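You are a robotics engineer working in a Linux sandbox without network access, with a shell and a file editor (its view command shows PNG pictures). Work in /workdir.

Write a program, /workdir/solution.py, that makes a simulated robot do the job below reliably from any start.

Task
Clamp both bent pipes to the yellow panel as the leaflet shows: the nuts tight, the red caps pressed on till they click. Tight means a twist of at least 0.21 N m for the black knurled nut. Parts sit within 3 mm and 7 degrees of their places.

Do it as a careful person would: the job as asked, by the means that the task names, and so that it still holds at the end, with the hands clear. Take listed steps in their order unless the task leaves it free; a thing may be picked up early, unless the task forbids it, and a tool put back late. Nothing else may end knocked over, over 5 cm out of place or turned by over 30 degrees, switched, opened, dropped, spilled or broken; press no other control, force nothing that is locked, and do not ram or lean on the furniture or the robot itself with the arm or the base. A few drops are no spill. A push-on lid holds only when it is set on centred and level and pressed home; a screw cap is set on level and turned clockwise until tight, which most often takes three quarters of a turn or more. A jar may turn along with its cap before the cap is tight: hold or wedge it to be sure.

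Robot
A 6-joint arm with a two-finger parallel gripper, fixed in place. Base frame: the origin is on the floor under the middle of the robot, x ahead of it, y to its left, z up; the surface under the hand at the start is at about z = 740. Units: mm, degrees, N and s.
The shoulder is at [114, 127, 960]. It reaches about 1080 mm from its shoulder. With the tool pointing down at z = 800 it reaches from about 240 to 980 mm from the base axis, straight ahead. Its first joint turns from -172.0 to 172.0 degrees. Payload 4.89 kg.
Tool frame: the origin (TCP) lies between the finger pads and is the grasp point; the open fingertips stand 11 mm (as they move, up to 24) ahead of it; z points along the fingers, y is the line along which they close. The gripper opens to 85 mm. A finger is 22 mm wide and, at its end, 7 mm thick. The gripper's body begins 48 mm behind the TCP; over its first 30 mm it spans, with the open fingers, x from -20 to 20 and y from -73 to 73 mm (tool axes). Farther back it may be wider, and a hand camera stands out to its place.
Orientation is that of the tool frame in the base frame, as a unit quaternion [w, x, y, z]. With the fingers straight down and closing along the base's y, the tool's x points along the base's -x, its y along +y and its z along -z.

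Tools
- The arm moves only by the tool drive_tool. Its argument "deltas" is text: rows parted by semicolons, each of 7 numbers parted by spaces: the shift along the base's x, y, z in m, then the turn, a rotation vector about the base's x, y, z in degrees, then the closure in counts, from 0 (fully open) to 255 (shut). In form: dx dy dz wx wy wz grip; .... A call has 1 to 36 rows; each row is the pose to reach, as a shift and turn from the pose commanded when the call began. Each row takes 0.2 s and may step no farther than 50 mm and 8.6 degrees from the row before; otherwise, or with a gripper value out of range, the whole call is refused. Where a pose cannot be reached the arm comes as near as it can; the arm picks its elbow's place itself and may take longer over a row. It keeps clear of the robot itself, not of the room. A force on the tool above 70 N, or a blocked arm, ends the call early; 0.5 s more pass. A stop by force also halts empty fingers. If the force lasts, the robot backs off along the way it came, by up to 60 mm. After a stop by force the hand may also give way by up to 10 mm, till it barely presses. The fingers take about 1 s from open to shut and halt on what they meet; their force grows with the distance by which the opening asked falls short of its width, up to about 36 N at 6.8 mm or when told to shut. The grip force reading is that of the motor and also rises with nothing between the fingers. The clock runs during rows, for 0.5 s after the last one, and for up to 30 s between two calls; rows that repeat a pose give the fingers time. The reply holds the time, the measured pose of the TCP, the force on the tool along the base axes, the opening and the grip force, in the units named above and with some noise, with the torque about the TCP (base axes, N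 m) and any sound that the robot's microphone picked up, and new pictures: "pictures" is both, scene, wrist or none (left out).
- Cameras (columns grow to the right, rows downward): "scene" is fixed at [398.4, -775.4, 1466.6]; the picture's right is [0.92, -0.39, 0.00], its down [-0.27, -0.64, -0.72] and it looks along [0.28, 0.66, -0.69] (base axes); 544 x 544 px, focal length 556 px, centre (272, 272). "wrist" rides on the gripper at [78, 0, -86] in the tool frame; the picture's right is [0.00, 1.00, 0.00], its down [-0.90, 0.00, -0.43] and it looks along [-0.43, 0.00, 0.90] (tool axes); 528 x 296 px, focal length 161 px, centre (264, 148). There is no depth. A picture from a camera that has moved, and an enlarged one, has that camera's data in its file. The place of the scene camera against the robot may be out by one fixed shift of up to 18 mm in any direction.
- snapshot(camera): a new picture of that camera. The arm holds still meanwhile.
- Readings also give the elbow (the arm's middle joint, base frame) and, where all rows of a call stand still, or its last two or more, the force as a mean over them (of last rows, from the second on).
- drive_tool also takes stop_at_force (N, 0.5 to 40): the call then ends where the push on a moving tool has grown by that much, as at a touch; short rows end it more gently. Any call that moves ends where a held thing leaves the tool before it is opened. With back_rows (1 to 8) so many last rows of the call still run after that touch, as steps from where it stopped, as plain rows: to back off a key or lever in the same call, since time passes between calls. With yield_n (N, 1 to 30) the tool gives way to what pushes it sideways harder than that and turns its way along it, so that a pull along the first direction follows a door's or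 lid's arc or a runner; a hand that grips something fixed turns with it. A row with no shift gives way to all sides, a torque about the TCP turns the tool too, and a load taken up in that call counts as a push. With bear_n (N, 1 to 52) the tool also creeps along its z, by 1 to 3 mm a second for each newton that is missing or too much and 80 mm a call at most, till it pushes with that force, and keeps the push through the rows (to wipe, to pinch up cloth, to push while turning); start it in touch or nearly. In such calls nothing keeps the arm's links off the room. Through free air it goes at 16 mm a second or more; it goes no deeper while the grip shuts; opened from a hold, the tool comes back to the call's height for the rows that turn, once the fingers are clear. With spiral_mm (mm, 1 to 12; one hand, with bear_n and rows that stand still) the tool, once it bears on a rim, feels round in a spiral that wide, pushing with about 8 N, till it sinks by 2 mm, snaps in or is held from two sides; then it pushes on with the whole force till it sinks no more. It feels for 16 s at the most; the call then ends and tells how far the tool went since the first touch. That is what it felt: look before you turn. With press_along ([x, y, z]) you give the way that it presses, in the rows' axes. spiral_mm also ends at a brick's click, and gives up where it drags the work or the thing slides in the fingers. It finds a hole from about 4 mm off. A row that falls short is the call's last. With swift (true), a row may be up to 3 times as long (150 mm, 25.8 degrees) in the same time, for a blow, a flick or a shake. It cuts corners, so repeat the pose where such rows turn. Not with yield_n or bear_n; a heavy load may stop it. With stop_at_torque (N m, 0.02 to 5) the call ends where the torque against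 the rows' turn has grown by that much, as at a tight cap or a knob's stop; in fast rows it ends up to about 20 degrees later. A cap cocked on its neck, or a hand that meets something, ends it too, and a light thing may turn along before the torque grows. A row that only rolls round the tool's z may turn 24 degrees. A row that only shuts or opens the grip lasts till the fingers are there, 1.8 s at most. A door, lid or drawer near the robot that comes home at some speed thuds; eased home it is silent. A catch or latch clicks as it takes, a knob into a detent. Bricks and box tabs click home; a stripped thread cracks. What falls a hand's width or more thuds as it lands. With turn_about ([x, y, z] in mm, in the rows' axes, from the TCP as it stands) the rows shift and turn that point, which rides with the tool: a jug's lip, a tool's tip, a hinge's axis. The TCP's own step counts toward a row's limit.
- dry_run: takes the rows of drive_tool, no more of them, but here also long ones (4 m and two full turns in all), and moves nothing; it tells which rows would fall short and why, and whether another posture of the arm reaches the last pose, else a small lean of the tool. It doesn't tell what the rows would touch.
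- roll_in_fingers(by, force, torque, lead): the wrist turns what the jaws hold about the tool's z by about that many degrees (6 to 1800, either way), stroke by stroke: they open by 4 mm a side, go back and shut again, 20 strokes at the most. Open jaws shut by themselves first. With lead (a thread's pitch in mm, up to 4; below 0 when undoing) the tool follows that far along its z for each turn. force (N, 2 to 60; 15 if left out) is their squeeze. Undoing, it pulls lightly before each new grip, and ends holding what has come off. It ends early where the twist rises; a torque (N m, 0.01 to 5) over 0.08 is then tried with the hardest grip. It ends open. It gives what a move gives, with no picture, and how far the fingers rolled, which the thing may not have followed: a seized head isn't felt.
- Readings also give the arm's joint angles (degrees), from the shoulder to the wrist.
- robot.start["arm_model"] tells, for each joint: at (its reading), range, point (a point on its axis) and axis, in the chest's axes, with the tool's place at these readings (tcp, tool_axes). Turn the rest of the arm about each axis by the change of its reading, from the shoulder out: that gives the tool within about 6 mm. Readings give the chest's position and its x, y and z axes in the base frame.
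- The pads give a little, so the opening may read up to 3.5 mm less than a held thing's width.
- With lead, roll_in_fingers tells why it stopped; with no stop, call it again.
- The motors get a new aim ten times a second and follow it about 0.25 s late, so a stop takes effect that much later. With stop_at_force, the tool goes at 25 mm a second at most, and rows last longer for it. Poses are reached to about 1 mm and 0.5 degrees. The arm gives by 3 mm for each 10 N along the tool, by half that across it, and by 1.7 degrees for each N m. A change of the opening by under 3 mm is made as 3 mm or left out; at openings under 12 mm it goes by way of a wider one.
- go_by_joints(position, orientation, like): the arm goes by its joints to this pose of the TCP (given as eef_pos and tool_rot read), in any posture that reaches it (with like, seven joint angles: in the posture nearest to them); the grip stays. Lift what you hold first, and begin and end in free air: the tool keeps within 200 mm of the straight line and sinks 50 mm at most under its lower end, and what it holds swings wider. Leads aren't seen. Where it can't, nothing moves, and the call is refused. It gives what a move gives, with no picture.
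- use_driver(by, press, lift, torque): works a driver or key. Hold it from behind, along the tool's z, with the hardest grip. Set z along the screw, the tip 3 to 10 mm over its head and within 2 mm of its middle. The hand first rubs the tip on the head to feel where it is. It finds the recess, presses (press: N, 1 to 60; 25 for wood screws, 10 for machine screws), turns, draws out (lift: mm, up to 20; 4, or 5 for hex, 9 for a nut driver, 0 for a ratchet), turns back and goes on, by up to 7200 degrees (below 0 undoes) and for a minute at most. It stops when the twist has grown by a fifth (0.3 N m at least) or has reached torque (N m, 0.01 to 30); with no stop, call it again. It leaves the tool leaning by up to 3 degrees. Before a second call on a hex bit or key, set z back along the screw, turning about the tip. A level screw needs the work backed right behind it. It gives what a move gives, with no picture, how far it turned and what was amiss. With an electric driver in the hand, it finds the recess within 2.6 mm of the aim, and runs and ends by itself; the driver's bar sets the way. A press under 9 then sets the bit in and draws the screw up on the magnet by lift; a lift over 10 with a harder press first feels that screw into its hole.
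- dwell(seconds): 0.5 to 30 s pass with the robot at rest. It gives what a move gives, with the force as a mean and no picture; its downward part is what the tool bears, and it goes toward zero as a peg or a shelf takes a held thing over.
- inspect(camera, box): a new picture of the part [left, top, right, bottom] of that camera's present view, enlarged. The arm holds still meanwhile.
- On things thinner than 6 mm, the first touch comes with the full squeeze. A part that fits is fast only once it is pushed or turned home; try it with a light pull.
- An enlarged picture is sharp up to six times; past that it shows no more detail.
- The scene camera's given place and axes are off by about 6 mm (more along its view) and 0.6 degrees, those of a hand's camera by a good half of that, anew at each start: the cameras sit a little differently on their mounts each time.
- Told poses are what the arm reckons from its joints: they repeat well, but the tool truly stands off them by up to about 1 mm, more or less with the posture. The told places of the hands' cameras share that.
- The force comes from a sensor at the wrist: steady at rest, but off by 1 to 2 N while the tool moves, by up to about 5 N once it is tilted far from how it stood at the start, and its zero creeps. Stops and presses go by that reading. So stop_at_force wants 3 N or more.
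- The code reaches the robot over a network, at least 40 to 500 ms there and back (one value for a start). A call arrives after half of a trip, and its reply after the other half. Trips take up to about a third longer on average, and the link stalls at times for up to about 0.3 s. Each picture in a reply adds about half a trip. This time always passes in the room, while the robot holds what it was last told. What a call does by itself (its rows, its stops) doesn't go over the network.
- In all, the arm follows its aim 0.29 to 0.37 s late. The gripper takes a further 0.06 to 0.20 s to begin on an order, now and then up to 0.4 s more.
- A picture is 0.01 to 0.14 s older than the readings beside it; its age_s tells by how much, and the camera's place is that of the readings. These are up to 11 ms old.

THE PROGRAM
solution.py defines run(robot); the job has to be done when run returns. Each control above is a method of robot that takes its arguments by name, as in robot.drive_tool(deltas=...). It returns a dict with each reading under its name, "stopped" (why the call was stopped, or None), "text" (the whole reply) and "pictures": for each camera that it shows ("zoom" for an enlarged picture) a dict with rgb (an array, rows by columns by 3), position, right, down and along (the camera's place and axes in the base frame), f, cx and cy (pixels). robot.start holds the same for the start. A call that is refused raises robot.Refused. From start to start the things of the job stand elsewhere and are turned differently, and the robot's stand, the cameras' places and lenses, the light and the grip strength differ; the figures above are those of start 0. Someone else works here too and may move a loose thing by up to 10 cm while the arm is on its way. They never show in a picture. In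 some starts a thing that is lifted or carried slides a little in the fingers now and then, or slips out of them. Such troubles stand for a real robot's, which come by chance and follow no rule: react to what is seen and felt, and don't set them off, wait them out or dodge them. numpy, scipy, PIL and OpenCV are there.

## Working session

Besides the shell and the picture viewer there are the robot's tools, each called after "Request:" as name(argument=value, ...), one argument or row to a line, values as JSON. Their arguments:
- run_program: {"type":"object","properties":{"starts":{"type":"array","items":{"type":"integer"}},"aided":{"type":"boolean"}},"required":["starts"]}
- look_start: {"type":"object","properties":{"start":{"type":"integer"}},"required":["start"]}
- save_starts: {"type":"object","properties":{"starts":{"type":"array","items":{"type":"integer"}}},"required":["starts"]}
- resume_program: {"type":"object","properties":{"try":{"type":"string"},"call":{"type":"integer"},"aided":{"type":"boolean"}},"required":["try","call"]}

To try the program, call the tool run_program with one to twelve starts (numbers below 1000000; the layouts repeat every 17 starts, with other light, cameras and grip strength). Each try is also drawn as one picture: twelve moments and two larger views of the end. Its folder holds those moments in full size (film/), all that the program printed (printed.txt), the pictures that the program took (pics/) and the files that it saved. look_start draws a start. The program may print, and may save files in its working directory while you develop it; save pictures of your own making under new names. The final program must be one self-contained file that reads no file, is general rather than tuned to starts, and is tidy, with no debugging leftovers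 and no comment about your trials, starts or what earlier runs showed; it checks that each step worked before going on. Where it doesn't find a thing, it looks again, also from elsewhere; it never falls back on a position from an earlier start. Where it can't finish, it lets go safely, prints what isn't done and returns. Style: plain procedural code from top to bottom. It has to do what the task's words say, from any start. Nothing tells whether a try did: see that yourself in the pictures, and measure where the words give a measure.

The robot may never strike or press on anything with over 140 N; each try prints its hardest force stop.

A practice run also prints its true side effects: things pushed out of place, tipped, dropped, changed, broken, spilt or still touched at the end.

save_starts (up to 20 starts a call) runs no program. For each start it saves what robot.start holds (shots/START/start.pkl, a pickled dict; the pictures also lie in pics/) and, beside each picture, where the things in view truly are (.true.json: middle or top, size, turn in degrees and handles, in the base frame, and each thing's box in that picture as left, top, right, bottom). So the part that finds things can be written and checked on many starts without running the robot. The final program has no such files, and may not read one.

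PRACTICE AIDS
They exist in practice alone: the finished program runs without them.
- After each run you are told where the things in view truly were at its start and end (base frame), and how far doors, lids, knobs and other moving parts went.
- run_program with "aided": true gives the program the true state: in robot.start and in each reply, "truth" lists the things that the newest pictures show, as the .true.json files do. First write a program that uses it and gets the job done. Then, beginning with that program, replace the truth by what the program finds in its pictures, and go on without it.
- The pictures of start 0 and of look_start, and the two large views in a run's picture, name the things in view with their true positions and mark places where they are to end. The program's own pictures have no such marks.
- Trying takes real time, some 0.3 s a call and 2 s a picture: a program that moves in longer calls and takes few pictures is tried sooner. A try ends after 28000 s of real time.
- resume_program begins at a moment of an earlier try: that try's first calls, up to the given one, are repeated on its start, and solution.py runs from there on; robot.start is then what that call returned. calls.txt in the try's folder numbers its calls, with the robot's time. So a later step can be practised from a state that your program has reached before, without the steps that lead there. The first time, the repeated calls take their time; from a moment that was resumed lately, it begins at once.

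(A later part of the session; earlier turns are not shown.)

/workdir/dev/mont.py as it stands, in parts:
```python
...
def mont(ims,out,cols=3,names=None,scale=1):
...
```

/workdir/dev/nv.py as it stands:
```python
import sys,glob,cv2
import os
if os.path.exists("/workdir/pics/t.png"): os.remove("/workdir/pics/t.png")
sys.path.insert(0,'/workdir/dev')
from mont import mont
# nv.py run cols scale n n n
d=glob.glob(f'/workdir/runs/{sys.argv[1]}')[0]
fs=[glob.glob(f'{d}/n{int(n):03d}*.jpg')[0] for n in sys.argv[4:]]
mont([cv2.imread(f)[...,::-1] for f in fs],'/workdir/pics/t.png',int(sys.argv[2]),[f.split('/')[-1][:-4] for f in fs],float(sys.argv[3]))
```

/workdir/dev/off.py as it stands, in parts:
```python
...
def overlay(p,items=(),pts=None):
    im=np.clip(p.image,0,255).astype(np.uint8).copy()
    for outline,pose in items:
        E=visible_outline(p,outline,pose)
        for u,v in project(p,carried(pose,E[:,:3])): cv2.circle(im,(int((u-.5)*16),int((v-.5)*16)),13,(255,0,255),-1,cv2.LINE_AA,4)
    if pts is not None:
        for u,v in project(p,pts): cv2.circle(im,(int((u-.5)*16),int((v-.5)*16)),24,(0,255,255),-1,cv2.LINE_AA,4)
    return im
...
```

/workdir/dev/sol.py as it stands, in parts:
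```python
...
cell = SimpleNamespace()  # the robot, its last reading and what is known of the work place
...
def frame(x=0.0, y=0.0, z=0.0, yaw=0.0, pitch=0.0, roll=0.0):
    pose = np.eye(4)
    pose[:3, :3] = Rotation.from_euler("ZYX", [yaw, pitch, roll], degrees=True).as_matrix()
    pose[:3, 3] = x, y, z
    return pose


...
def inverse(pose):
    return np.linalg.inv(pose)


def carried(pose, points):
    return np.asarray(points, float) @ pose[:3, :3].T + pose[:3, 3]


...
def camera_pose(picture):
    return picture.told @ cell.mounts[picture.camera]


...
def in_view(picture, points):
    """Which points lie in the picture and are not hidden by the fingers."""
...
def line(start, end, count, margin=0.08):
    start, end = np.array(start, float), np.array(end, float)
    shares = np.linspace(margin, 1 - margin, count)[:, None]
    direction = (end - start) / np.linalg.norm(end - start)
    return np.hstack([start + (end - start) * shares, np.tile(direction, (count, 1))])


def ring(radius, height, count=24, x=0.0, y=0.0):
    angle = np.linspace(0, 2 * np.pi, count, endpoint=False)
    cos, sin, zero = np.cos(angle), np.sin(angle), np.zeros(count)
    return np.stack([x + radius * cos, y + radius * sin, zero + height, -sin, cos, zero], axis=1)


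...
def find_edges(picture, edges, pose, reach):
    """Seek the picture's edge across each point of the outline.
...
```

Request:
resume_program(
  try="036_start0",
  call=582,
)

```text
start 0: the program ran to its end; ended at 1457 s after 59 calls; force stops 0; side effects: none; picture: runs/038_start0/film.png
truly, at the start (base frame, mm): 
truly, at the end (base frame, mm): green clamp shell middle [756.0, 2.0, 763.0], turned -90.0 degrees; green clamp shell middle [839.0, -77.0, 781.0], turned 180.0 degrees; steel cover plate middle [756.0, 2.0, 786.0], turned 90.0 degrees; green clamp shell middle [755.0, -158.0, 763.0], turned -90.0 degrees; green clamp shell middle [756.0, 2.0, 781.0], turned 90.0 degrees; steel cover plate middle [755.0, -158.0, 786.0], turned -91.0 degrees; green clamp shell middle [839.0, -77.0, 763.0], turned 180.0 degrees; green clamp shell middle [755.0, -158.0, 781.0], turned -91.0 degrees; steel cover plate middle [839.0, -78.0, 786.0], turned 180.0 degrees; large bent pipe middle [762.0, -78.0, 797.0], turned -91.0 degrees; small bent pipe middle [761.0, -78.0, 797.0], turned -90.0 degrees; black knurled nut middle [756.0, 3.0, 799.0], turned -144.0 degrees; black knurled nut middle [839.0, -78.0, 799.0], turned 11.0 degrees; black knurled nut middle [755.0, -157.0, 799.0], turned -57.0 degrees; red pipe cap middle [606.0, -26.0, 749.0], turned 111.0 degrees; red pipe cap middle [697.0, -142.0, 829.0], turned -56.0 degrees

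1391.4 push [-0.02  0.49  2.  ] [-3.3, 1.9, 17.9] 0.00 None None 
1392.5 push [-0.22  0.29  1.3 ] [-4.5, 2.6, 21.1] 0.00 None 'snap' 
t: 1392.5
eef_pos: [697.8, -12.1, 861.1]
tool_rot: [-0.001, -0.001, 1.0, 0.003]
ft_force: [-4.5, 2.6, 21.1]
ft_torque: [-0.13, 0.23, -0.02]
grip_width: 0.0
grasp_force: 26.5
joint angles: [-13.3, 29.1, 0.0, 96.6, 125.4, 89.7, -13.4]
elbow: [262.9, -41.1, 1331.1]
joints allow a turn about the tool's z of: [180.0, -160.0]
chest position: [-0.3, 0.0, 959.9]
chest axes: [[1.0, 0.0, 0.0006], [0.0, 1.0, 0.0], [-0.0006, 0.0, 1.0]]
heard: snap
1393.6 push [-0.22  0.29  1.3 ] [-4.7, 2.5, 25.0] 0.00 None None 
1394.7 push [-0.22  0.29  1.2 ] [-5.7, 2.7, 29.4] 0.00 None None 
1395.8 push [-0.22  0.29  1.2 ] [-7.1, 2.9, 33.5] 0.00 None None 
1396.9 push [-0.22  0.29  1.1 ] [-8.0, 3.3, 38.1] 0.00 None None 
1403.7 mouth 1.00 [-0.17  0.42  0.18] [n001]
1407.8 look cap 0.81 0.48 [ 1.27 -2.98] [n002]
1415.3 gripped 20.60 27.70 [0.7, 0.9, 0.3] 
1420.8 in hand cap 0.46 [-0.02 -0.25  0.23] [0.02 0.98 0.  ] [n003]
1424.6 push [ 0.09 -0.49 13.69] [0.5, 0.9, 0.6] 20.60 None None 
1425.7 push [-0.01 -0.29 11.79] [1.2, 0.7, 0.3] 20.60 None None 
1426.8 push [ 0.29 -0.39  9.89] [0.4, -0.2, 0.8] 20.60 None None 
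1427.9 push [-0.01 -0.39  7.79] [0.9, 0.3, 1.3] 20.60 None None 
1429.0 push [ 0.09 -0.69  5.79] [0.6, 1.0, 0.6] 20.60 None None 
1430.1 push [ 0.09 -0.59  3.69] [0.7, 0.5, 0.8] 20.60 None None 
1431.2 push [ 0.09 -0.39  2.49] [0.3, 1.0, 2.2] 20.60 None None 
1440.5 touch [-0.41 -0.23  2.85] [1.3, 0.7, 2.1] 0.00 stopped in row 4: the force on the tool changed by as much as was asked; the commanded pose now lies on the row's line, as far along as the tool got None 
1441.6 push [-0.41 -0.23  2.75] [0.7, 0.9, 4.8] 0.00 None None 
1442.7 push [-0.21 -0.33  2.65] [-0.4, 1.2, 9.0] 0.00 None None 
1443.8 push [-0.21 -0.33  2.55] [-1.7, 1.9, 13.7] 0.00 None None 
1444.9 push [-0.31 -0.33  1.35] [-3.7, 2.5, 15.9] 0.00 None 'snap' 
1446.0 push [-0.41 -0.33  1.25] [-3.3, 2.8, 20.1] 0.00 None None 
1447.2 push [-0.41 -0.33  1.15] [-4.9, 3.1, 24.7] 0.00 None None 
1448.3 push [-0.41 -0.33  1.15] [-5.9, 3.6, 28.8] 0.00 None None 
1449.4 push [-0.41 -0.33  1.05] [-6.5, 4.6, 33.2] 0.00 None None 
1450.5 push [-0.41 -0.33  1.05] [-7.9, 4.7, 37.3] 0.00 None None 
1451.6 push [-0.31 -0.23  1.05] [-9.4, 3.3, 41.6] 0.00 None None 
1452.7 push [-0.41 -0.33  0.95] [-9.8, 5.3, 45.9] 0.00 None None 
1453.8 push [-0.31 -0.23  0.95] [-11.6, 4.2, 50.2] 0.00 None None
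```

```bash
cd /workdir && cut -c1-200 runs/038_start0/printed.txt
```

```text
1387.0 touch [-0.02  0.59  2.5 ] [0.9, 0.9, 1.6] 0.00 stopped in row 4: the force on the tool changed by as much as was asked; the commanded pose now lies on the row's line, as far along as the tool g
1388.1 push [-0.02  0.59  2.3 ] [-0.2, 1.0, 4.9] 0.00 None None 
1389.2 push [-0.02  0.59  2.2 ] [-1.5, 1.5, 9.5] 0.00 None None 
1390.3 push [-0.02  0.49  2.1 ] [-2.5, 1.8, 13.4] 0.00 None None 
1391.4 push [-0.02  0.49  2.  ] [-3.3, 1.9, 17.9] 0.00 None None 
1392.5 push [-0.22  0.29  1.3 ] [-4.5, 2.6, 21.1] 0.00 None 'snap' 
t: 1392.5
eef_pos: [697.8, -12.1, 861.1]
tool_rot: [-0.001, -0.001, 1.0, 0.003]
ft_force: [-4.5, 2.6, 21.1]
ft_torque: [-0.13, 0.23, -0.02]
grip_width: 0.0
grasp_force: 26.5
joint angles: [-13.3, 29.1, 0.0, 96.6, 125.4, 89.7, -13.4]
elbow: [262.9, -41.1, 1331.1]
joints allow a turn about the tool's z of: [180.0, -160.0]
chest position: [-0.3, 0.0, 959.9]
chest axes: [[1.0, 0.0, 0.0006], [0.0, 1.0, 0.0], [-0.0006, 0.0, 1.0]]
heard: snap
1393.6 push [-0.22  0.29  1.3 ] [-4.7, 2.5, 25.0] 0.00 None None 
1394.7 push [-0.22  0.29  1.2 ] [-5.7, 2.7, 29.4] 0.00 None None 
1395.8 push [-0.22  0.29  1.2 ] [-7.1, 2.9, 33.5] 0.00 None None 
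1396.9 push [-0.22  0.29  1.1 ] [-8.0, 3.3, 38.1] 0.00 None None 
1403.7 mouth 1.00 [-0.17  0.42  0.18] [n001]
1407.8 look cap 0.81 0.48 [ 1.27 -2.98] [n002]
1415.3 gripped 20.60 27.70 [0.7, 0.9, 0.3] 
1420.8 in hand cap 0.46 [-0.02 -0.25  0.23] [0.02 0.98 0.  ] [n003]
1424.6 push [ 0.09 -0.49 13.69] [0.5, 0.9, 0.6] 20.60 None None 
1425.7 push [-0.01 -0.29 11.79] [1.2, 0.7, 0.3] 20.60 None None 
1426.8 push [ 0.29 -0.39  9.89] [0.4, -0.2, 0.8] 20.60 None None 
1427.9 push [-0.01 -0.39  7.79] [0.9, 0.3, 1.3] 20.60 None None 
1429.0 push [ 0.09 -0.69  5.79] [0.6, 1.0, 0.6] 20.60 None None 
1430.1 push [ 0.09 -0.59  3.69] [0.7, 0.5, 0.8] 20.60 None None 
1431.2 push [ 0.09 -0.39  2.49] [0.3, 1.0, 2.2] 20.60 None None 
1440.5 touch [-0.41 -0.23  2.85] [1.3, 0.7, 2.1] 0.00 stopped in row 4: the force on the tool changed by as much as was asked; the commanded pose now lies on the row's line, as far along as the tool g
1441.6 push [-0.41 -0.23  2.75] [0.7, 0.9, 4.8] 0.00 None None 
1442.7 push [-0.21 -0.33  2.65] [-0.4, 1.2, 9.0] 0.00 None None 
1443.8 push [-0.21 -0.33  2.55] [-1.7, 1.9, 13.7] 0.00 None None 
1444.9 push [-0.31 -0.33  1.35] [-3.7, 2.5, 15.9] 0.00 None 'snap' 
1446.0 push [-0.41 -0.33  1.25] [-3.3, 2.8, 20.1] 0.00 None None 
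1447.2 push [-0.41 -0.33  1.15] [-4.9, 3.1, 24.7] 0.00 None None 
1448.3 push [-0.41 -0.33  1.15] [-5.9, 3.6, 28.8] 0.00 None None 
1449.4 push [-0.41 -0.33  1.05] [-6.5, 4.6, 33.2] 0.00 None None 
1450.5 push [-0.41 -0.33  1.05] [-7.9, 4.7, 37.3] 0.00 None None 
1451.6 push [-0.31 -0.23  1.05] [-9.4, 3.3, 41.6] 0.00 None None 
1452.7 push [-0.41 -0.33  0.95] [-9.8, 5.3, 45.9] 0.00 None None 
1453.8 push [-0.31 -0.23  0.95] [-11.6, 4.2, 50.2] 0.00 None None 
```

```bash
cd /workdir && ls runs/03[3-8]*/n*_{look_nut,inhand_nut,sits_nut,look_cap,inhand_cap}.jpg 2>/dev/null; cat runs/034_start0/printed.txt | cut -c1-220 | tail -60; cat dev/mont.py
```

```text
runs/034_start0/n004_look_nut.jpg
runs/034_start0/n005_inhand_nut.jpg
runs/034_start0/n006_sits_nut.jpg
runs/034_start0/n008_look_nut.jpg
runs/034_start0/n009_inhand_nut.jpg
runs/034_start0/n010_sits_nut.jpg
runs/034_start0/n012_look_nut.jpg
runs/034_start0/n013_inhand_nut.jpg
runs/034_start0/n014_sits_nut.jpg
runs/036_start0/n002_look_cap.jpg
runs/036_start0/n003_inhand_cap.jpg
runs/038_start0/n002_look_cap.jpg
runs/038_start0/n003_inhand_cap.jpg
chest position: [0.1, 0.1, 960.1]
chest axes: [[1.0, 0.0, 0.0], [0.0, 1.0, 0.0], [0.0, 0.0, 1.0]]
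fingers rolled: 381.0
strokes: 5
stopped: the twist at the wrist rose to the torque asked for ['stopped', 'text', 't', 'eef_pos', 'tool_rot', 'ft_force', 'mean force', 'ft_torque', 'grip_width', 'grasp_force', 'joint angles', 'elbow', 'chest position', 
 858.0 sits nut 2 0.82 [0.71 0.35 2.19] -0.00 [n006]
STATE nut2 t=858.0
 860.9 sits plate 0 0.79 [-0.25 -1.58  0.16] 0.06 [n007]
 865.7 look nut 0.76 0.66 [-0.51 -1.5 ] [n008]
 872.8 gripped 29.70 35.50 [0.5, 0.9, 1.0] 
 880.1 in hand nut 0.64 [-1.32  0.15  0.61] [0.01 1.33 0.  ] [n009]
 882.8 down True [-0.03  0.06 12.92] [0.6, 1.0, 0.7] 
 950.1 rolled 1050.00 None None [ 2.07 -0.24  9.42] 44.40 
1013.7 rolled 900.00 None None [ 1.87 -0.14  6.72] 44.40 
1060.7 rolled 381.00 the twist at the wrist rose to the torque asked for None [2.57 0.16 5.32] 44.40 
t: 1060.7
eef_pos: [756.2, 3.0, 825.9]
tool_rot: [0.012, 0.194, 0.981, -0.01]
ft_force: [0.5, 0.7, -0.7]
mean force: [0.29, 0.74, -0.61]
ft_torque: [-0.09, 0.04, -0.01]
grip_width: 44.4
grasp_force: 0.0
joint angles: [-10.5, 37.8, 0.0, 88.1, 127.4, 91.1, 11.8]
elbow: [318.0, -41.0, 1296.0]
chest position: [0.1, 0.1, 960.1]
chest axes: [[1.0, 0.0, 0.0], [0.0, 1.0, 0.0], [0.0, 0.0, 1.0]]
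fingers rolled: 381.0
strokes: 5
stopped: the twist at the wrist rose to the torque asked for ['stopped', 'text', 't', 'eef_pos', 'tool_rot', 'ft_force', 'mean force', 'ft_torque', 'grip_width', 'grasp_force', 'joint angles', 'elbow', 'chest position', 
1064.8 sits nut 0 0.89 [ 0.41 -0.52  2.75] 0.00 [n010]
STATE nut0 t=1064.8
1067.9 sits plate 1 0.88 [-0.32 -0.87  0.18] -0.85 [n011]
1072.0 look nut 0.72 0.70 [ 1.61 -1.34] [n012]
1080.1 gripped 29.70 35.40 [0.7, 0.8, -0.1] 
1086.9 in hand nut 0.68 [-0.86  0.7  -0.05] [0.01 0.85 0.  ] [n013]
1089.6 down True [ 0.33  0.48 10.76] [-0.1, 1.1, -0.9] 
1156.2 rolled 1040.00 None None [0.73 0.38 9.16] 44.40 
1219.8 rolled 900.00 None None [0.93 0.28 5.66] 44.40 
1266.3 rolled 381.00 the twist at the wrist rose to the torque asked for None [0.53 0.68 5.86] 44.40 
t: 1266.3
eef_pos: [754.6, -156.8, 825.3]
tool_rot: [-0.003, 0.213, 0.977, -0.004]
ft_force: [0.5, 0.7, 0.1]
mean force: [0.73, 0.68, 0.28]
ft_torque: [-0.1, 0.06, -0.01]
grip_width: 44.4
grasp_force: 0.1
joint angles: [-23.4, 40.2, 0.0, 83.3, 123.2, 90.5, 1.2]
elbow: [314.9, -103.1, 1285.0]
chest position: [0.1, 0.1, 960.1]
chest axes: [[1.0, 0.0, 0.0], [0.0, 1.0, 0.0], [0.0, 0.0, 1.0]]
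fingers rolled: 381.0
strokes: 5
stopped: the twist at the wrist rose to the torque asked for ['stopped', 'text', 't', 'eef_pos', 'tool_rot', 'ft_force', 'mean force', 'ft_torque', 'grip_width', 'grasp_force', 'joint angles', 'elbow', 'chest position', 
1270.5 sits nut 1 0.85 [0.68 0.49 2.54] 0.00 [n014]
STATE nut1 t=1270.5
1276.0    MOUTHS outer [ 1.22  0.34 -0.11] [-0.63  0.48 -0.32] 
1281.2    MOUTHS inner [0.74 0.05 0.33] [-0.43  0.39  0.32] 
STATE nuts t=1281.2
import sys,pickle,cv2,numpy as np
def mont(ims,out,cols=3,names=None,scale=1):
    h=max(i.shape[0] for i in ims); w=max(i.shape[1] for i in ims)
    rows=(len(ims)+cols-1)//cols
    W=np.zeros((rows*h,cols*w,3),np.uint8)
    for k,i in enumerate(ims):
        i=np.ascontiguousarray(i).copy()
        if i.ndim==2: i=np.dstack([i]*3)
        if names: cv2.putText(i,str(names[k]),(3,14),0,.5,(255,255,0),1)
        W[k//cols*h:k//cols*h+i.shape[0],k%cols*w:k%cols*w+i.shape[1]]=i
    if scale!=1: W=cv2.resize(W,None,fx=scale,fy=scale,interpolation=cv2.INTER_AREA if scale<1 else cv2.INTER_CUBIC)
    cv2.imwrite(out,W[...,::-1])
if __name__=='__main__':
    import re
    L=[p for p in pickle.load(open(sys.argv[1],'rb')) if re.fullmatch(sys.argv[2],p['name'])]
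    mont([p['rgb'] for p in L],'/workdir/pics/t.png',int(sys.argv[3]) if len(sys.argv)>3 else 3,[p['name'] for p in L],float(sys.argv[4]) if len(sys.argv)>4 else 1)
```

```bash
cd /workdir && python3 dev/nv.py '034*' 3 1.3 4 5 6 8 9 10
```

```text
(no output)
```

View /workdir/pics/t.png

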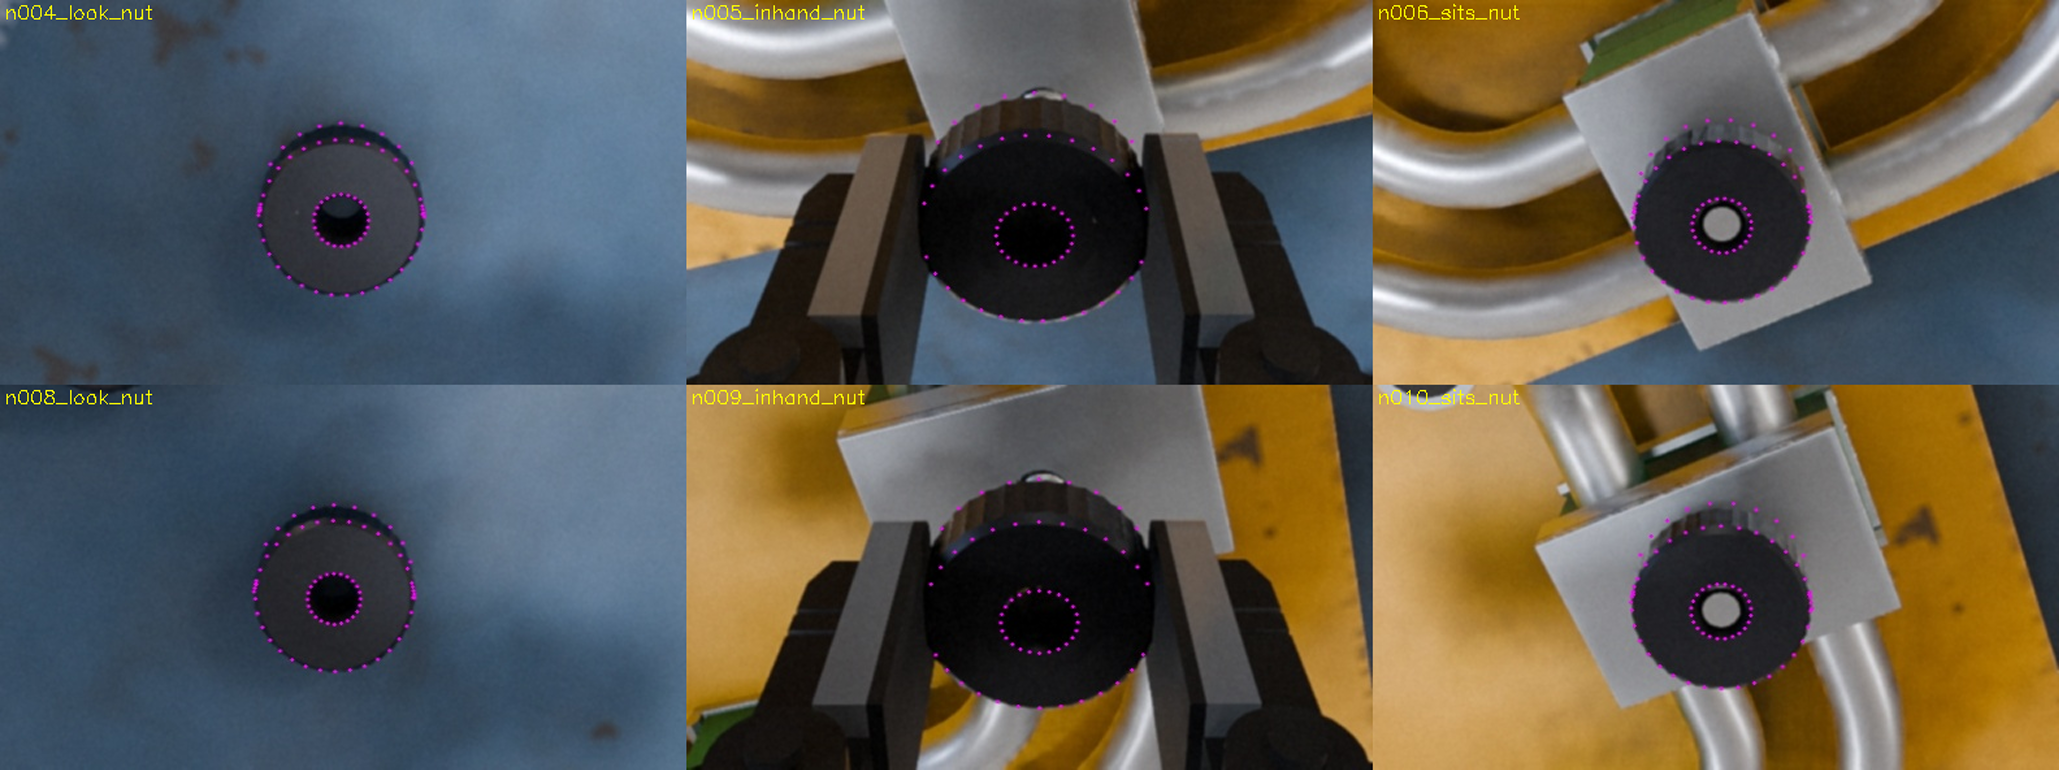

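```bash
cd /workdir/dev && cat > a9.py <<'EOF'
from off import *
from scipy.optimize import least_squares
def load(f):
    d=pickle.load(open(f,'rb')); p=d['p']; p.image=p.image.astype(np.float32); return p,d['pose'].copy(),d['mounts']
def study(files,zs,make,x0,names,inhand):
    D=[load(f) for f in files]
    x=np.array(x0,float); offs=np.zeros((len(D),3))
    for (p,pose,m),z in zip(D,zs):
        if z is not None: pose[2,3]=z
    for reach in (1.5,1,.7,.5,.4):
        M=[]
        for k,(p,pose,m) in enumerate(D):
            cell.mounts=m; P=frame(*offs[k])@pose
            eye=carried(inverse(P),camera_pose(p)[:3,3]); E=make(x,eye); vis=in_view(p,carried(P,E[:,:3]))
            n,found,px=find_edges(p,E,P,reach); M.append((eye,vis&found,n,inverse(camera_pose(p))))
        def res(v):
            xx=v[:len(x)]; o=v[len(x):].reshape(-1,3); R=[]
            for k,(p,pose,m) in enumerate(D):
                eye,ok,n,C=M[k]; E=make(xx,eye); R.append(((carried(C@frame(*o[k])@pose,E[:,:3])*n).sum(1))[ok])
                R.append([o[k,2]*(3 if zs[k] is not None else .01)])
            R.append((xx-x0)*.05)
            return np.concatenate(R)
        r=least_squares(res,np.r_[x,offs.ravel()],loss='cauchy',f_scale=.15); x=r.x[:len(x)]; offs=r.x[len(x):].reshape(-1,3)
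        print(dict(zip(names,x.round(2))),np.median(abs(r.fun)).round(3))
    print(offs)
    ims=[]
    for k,(p,pose,m) in enumerate(D):
        cell.mounts=m; ims.append(overlay(p,[(lambda eye:make(x,eye),frame(*offs[k])@pose)]))
    return ims
def sides(r,foot,sh,eye):
    facing=eye[:2]/np.linalg.norm(eye[:2]); rim=ring(r,foot); u=ring(1,0)
    fl=r*np.array([-facing[1],facing[0]])
    return np.vstack([rim[u[:,:2]@facing>.3]]+[line((*s,foot),(*s,sh),4,.15) for s in (fl,-fl)])
def far(r,h,eye):
    facing=eye[:2]/np.linalg.norm(eye[:2]); return ring(r,h,32)[ring(1,0,32)[:,:2]@facing<-.3]
def near(r,h,eye):
    facing=eye[:2]/np.linalg.norm(eye[:2]); return ring(r,h,32)[ring(1,0,32)[:,:2]@facing>-.3]
if __name__=='__main__':
    st=pickle.load(open('../runs/034_start0/nuts.state','rb')); T=st['table']; Z=st['panel'][2,3]+39.6
    fs=['../runs/034_start0/n%03d.pkl'%n for n in (4,8,12,6,10,14,5,9,13)]
    mk=lambda x,eye:np.vstack([near(x[0],x[1],eye),far(x[5],x[1]-.5,eye),ring(x[2],x[1]),sides(x[3],x[4],x[1]-1,eye)])
    ims=study(fs,[T]*3+[Z]*3+[None]*3,mk,[14.4,15.2,4.9,15,5,14.7],'rt h rh rk zb rfar'.split(),0)
    fs=['../runs/036_start0/n002.pkl','../runs/038_start0/n002.pkl','../runs/036_start0/n003.pkl','../runs/038_start0/n003.pkl']
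    mk=lambda x,eye:np.vstack([near(x[0],x[1],eye),far(x[3],x[1]-.5,eye),sides(x[2],0,16,eye)])
    ims+=study(fs,[T]*2+[None]*2,mk,[9,17,10.4,9.8],'rt h r rfar'.split(),0)
    mont(ims,'../pics/t.png',3,None,1.2)
EOF
python3 a9.py
```

```text
{'rt': np.float64(14.51), 'h': np.float64(18.65), 'rh': np.float64(4.77), 'rk': np.float64(14.65), 'zb': np.float64(10.09), 'rfar': np.float64(14.42)} 0.084
{'rt': np.float64(14.96), 'h': np.float64(15.24), 'rh': np.float64(4.87), 'rk': np.float64(14.94), 'zb': np.float64(6.79), 'rfar': np.float64(14.67)} 0.068
{'rt': np.float64(15.02), 'h': np.float64(14.59), 'rh': np.float64(4.88), 'rk': np.float64(15.01), 'zb': np.float64(6.29), 'rfar': np.float64(14.72)} 0.062
{'rt': np.float64(15.02), 'h': np.float64(14.53), 'rh': np.float64(4.89), 'rk': np.float64(15.02), 'zb': np.float64(6.3), 'rfar': np.float64(14.73)} 0.057
{'rt': np.float64(15.02), 'h': np.float64(14.57), 'rh': np.float64(4.89), 'rk': np.float64(15.02), 'zb': np.float64(6.35), 'rfar': np.float64(14.73)} 0.058
[[-0.14  0.27 -0.  ]
 [-0.2   0.24  0.  ]
 [-0.2   0.22  0.  ]
 [ 0.71 -0.37 -0.01]
 [ 0.98 -0.42  0.  ]
 [ 0.82 -0.4   0.  ]
 [ 3.49 -0.23 -5.24]
 [-0.94 -0.03  1.18]
 [-0.56  0.17  1.8 ]]
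{'rt': np.float64(8.71), 'h': np.float64(17.32), 'r': np.float64(10.41), 'rfar': np.float64(9.72)} 0.094
{'rt': np.float64(8.72), 'h': np.float64(17.55), 'r': np.float64(10.38), 'rfar': np.float64(9.7)} 0.062
{'rt': np.float64(8.71), 'h': np.float64(17.51), 'r': np.float64(10.38), 'rfar': np.float64(9.74)} 0.051
{'rt': np.float64(8.71), 'h': np.float64(17.43), 'r': np.float64(10.39), 'rfar': np.float64(9.74)} 0.041
{'rt': np.float64(8.71), 'h': np.float64(17.55), 'r': np.float64(10.38), 'rfar': np.float64(9.72)} 0.043
[[-0.73  0.26 -0.  ]
 [-0.78 -0.05  0.  ]
 [-1.07  0.14  2.08]
 [ 5.04 -3.08 -8.88]]
```

View /workdir/pics/t.png

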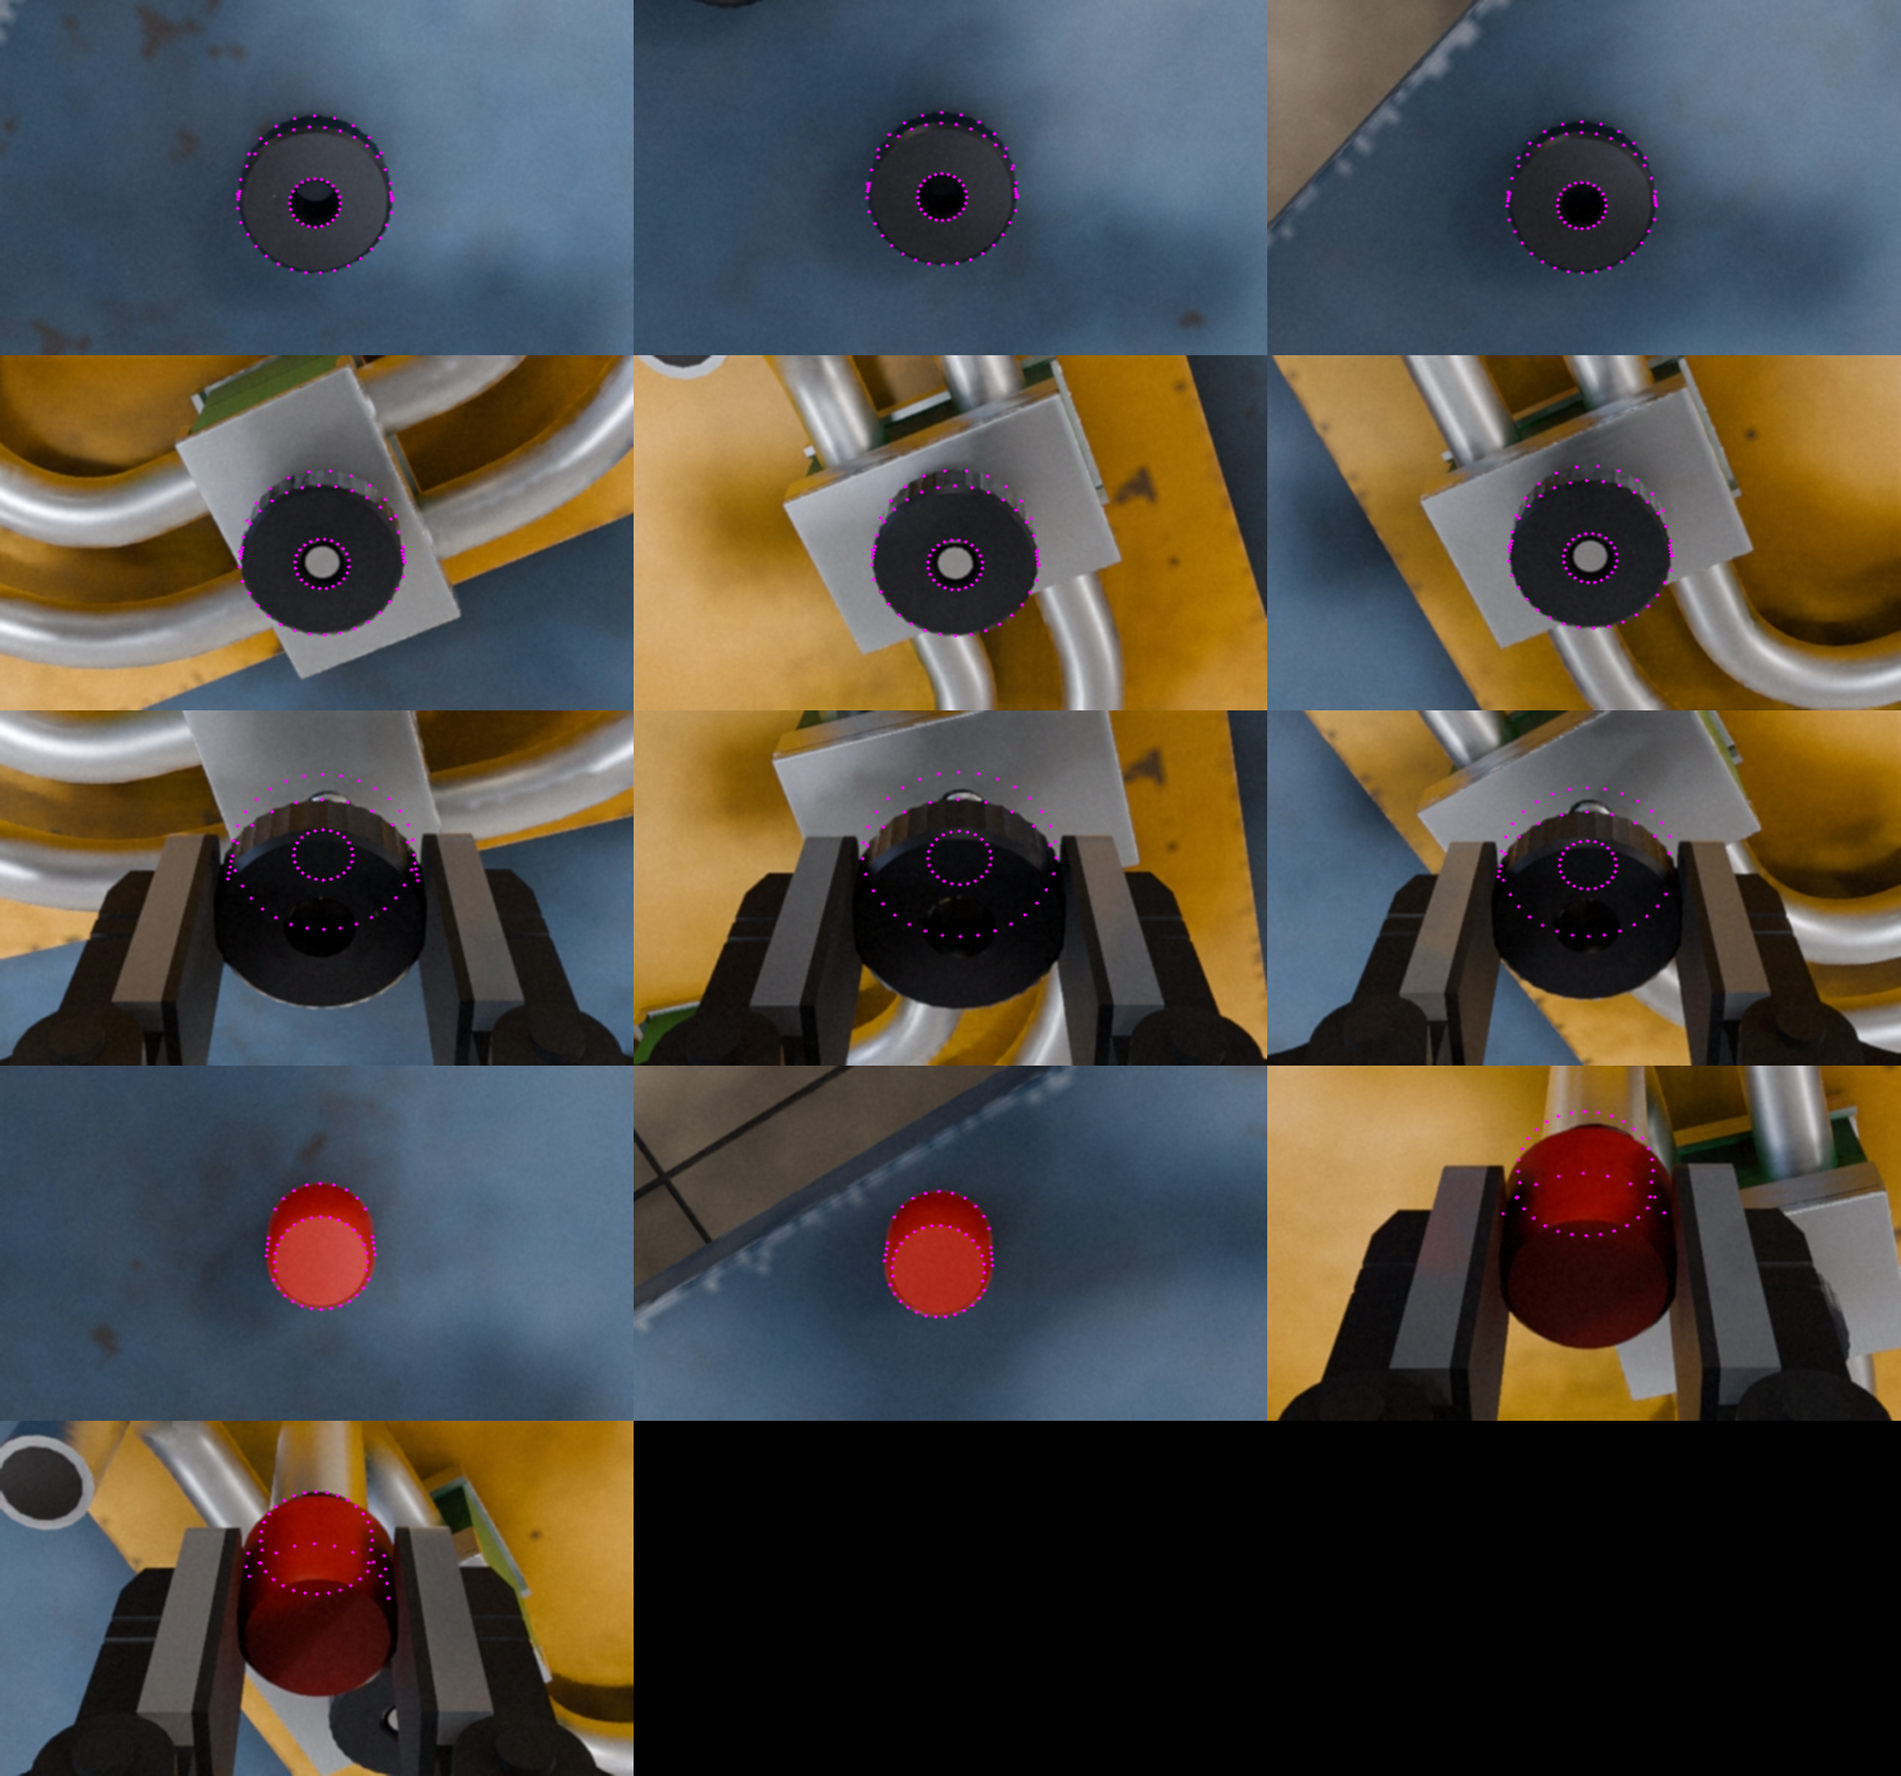

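```bash
cd /workdir/dev && python3 - <<'EOF'
s=open('a9.py').read()
s=s.replace("        if z is not None: pose[2,3]=z\n","        if z is not None: pose[2,3]=z\n        else: pose[:]=pose@frame(z=inhand)@POINTING_DOWN\n")
s=s.replace("else .01","else 1")
s=s.replace("mk=lambda x,eye:np.vstack([near(x[0],x[1],eye),far(x[5],x[1]-.5,eye),ring(x[2],x[1]),sides(x[3],x[4],x[1]-1,eye)])","mk=lambda x,eye:np.vstack([near(x[0],15,eye),far(15,x[1],eye),ring(x[2],15),sides(x[3],x[4],14,eye)])")
s=s.replace("[14.4,15.2,4.9,15,5,14.7],'rt h rh rk zb rfar'.split(),0","[14.1,14,4.9,15,6],'rt hs rh rk zb'.split(),9.5")
s=s.replace("mk=lambda x,eye:np.vstack([near(x[0],x[1],eye),far(x[3],x[1]-.5,eye),sides(x[2],0,16,eye)])","mk=lambda x,eye:np.vstack([near(x[0],17,eye),far(x[2],x[1],eye),sides(x[2],x[3],15,eye)])")
s=s.replace("[9,17,10.4,9.8],'rt h r rfar'.split(),0","[8.9,15,10.4,0],'rt hs r foot'.split(),10")
open('a9.py','w').write(s)
EOF
python3 a9.py | sed 's/np.float64//g'
```

```text
{'rt': (14.75), 'hs': (13.63), 'rh': (4.84), 'rk': (14.97), 'zb': (6.37)} 0.09
{'rt': (14.97), 'hs': (13.68), 'rh': (4.88), 'rk': (14.95), 'zb': (6.33)} 0.065
{'rt': (15.03), 'hs': (13.65), 'rh': (4.88), 'rk': (14.98), 'zb': (6.68)} 0.056
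{'rt': (15.03), 'hs': (13.64), 'rh': (4.88), 'rk': (14.98), 'zb': (6.72)} 0.055
{'rt': (15.02), 'hs': (13.66), 'rh': (4.89), 'rk': (14.97), 'zb': (6.7)} 0.051
[[-0.21  0.39 -0.  ]
 [-0.3   0.34 -0.  ]
 [-0.3   0.32 -0.  ]
 [ 0.57 -0.31 -0.01]
 [ 0.83 -0.37  0.01]
 [ 0.69 -0.33  0.  ]
 [-1.49  0.88  0.94]
 [-2.73  0.56  1.19]
 [-1.81  0.92  0.9 ]]
{'rt': (8.71), 'hs': (15.07), 'r': (10.3), 'foot': (-0.62)} 0.052
{'rt': (8.72), 'hs': (15.01), 'r': (10.33), 'foot': (-0.51)} 0.046
{'rt': (8.73), 'hs': (14.99), 'r': (10.34), 'foot': (-0.49)} 0.043
{'rt': (8.73), 'hs': (15.0), 'r': (10.33), 'foot': (-0.53)} 0.048
{'rt': (8.73), 'hs': (14.98), 'r': (10.34), 'foot': (-0.39)} 0.043
[[-0.66  0.18 -0.  ]
 [-0.68 -0.13  0.  ]
 [ 0.03  0.31  0.03]
 [-0.25  0.59  0.06]]
```

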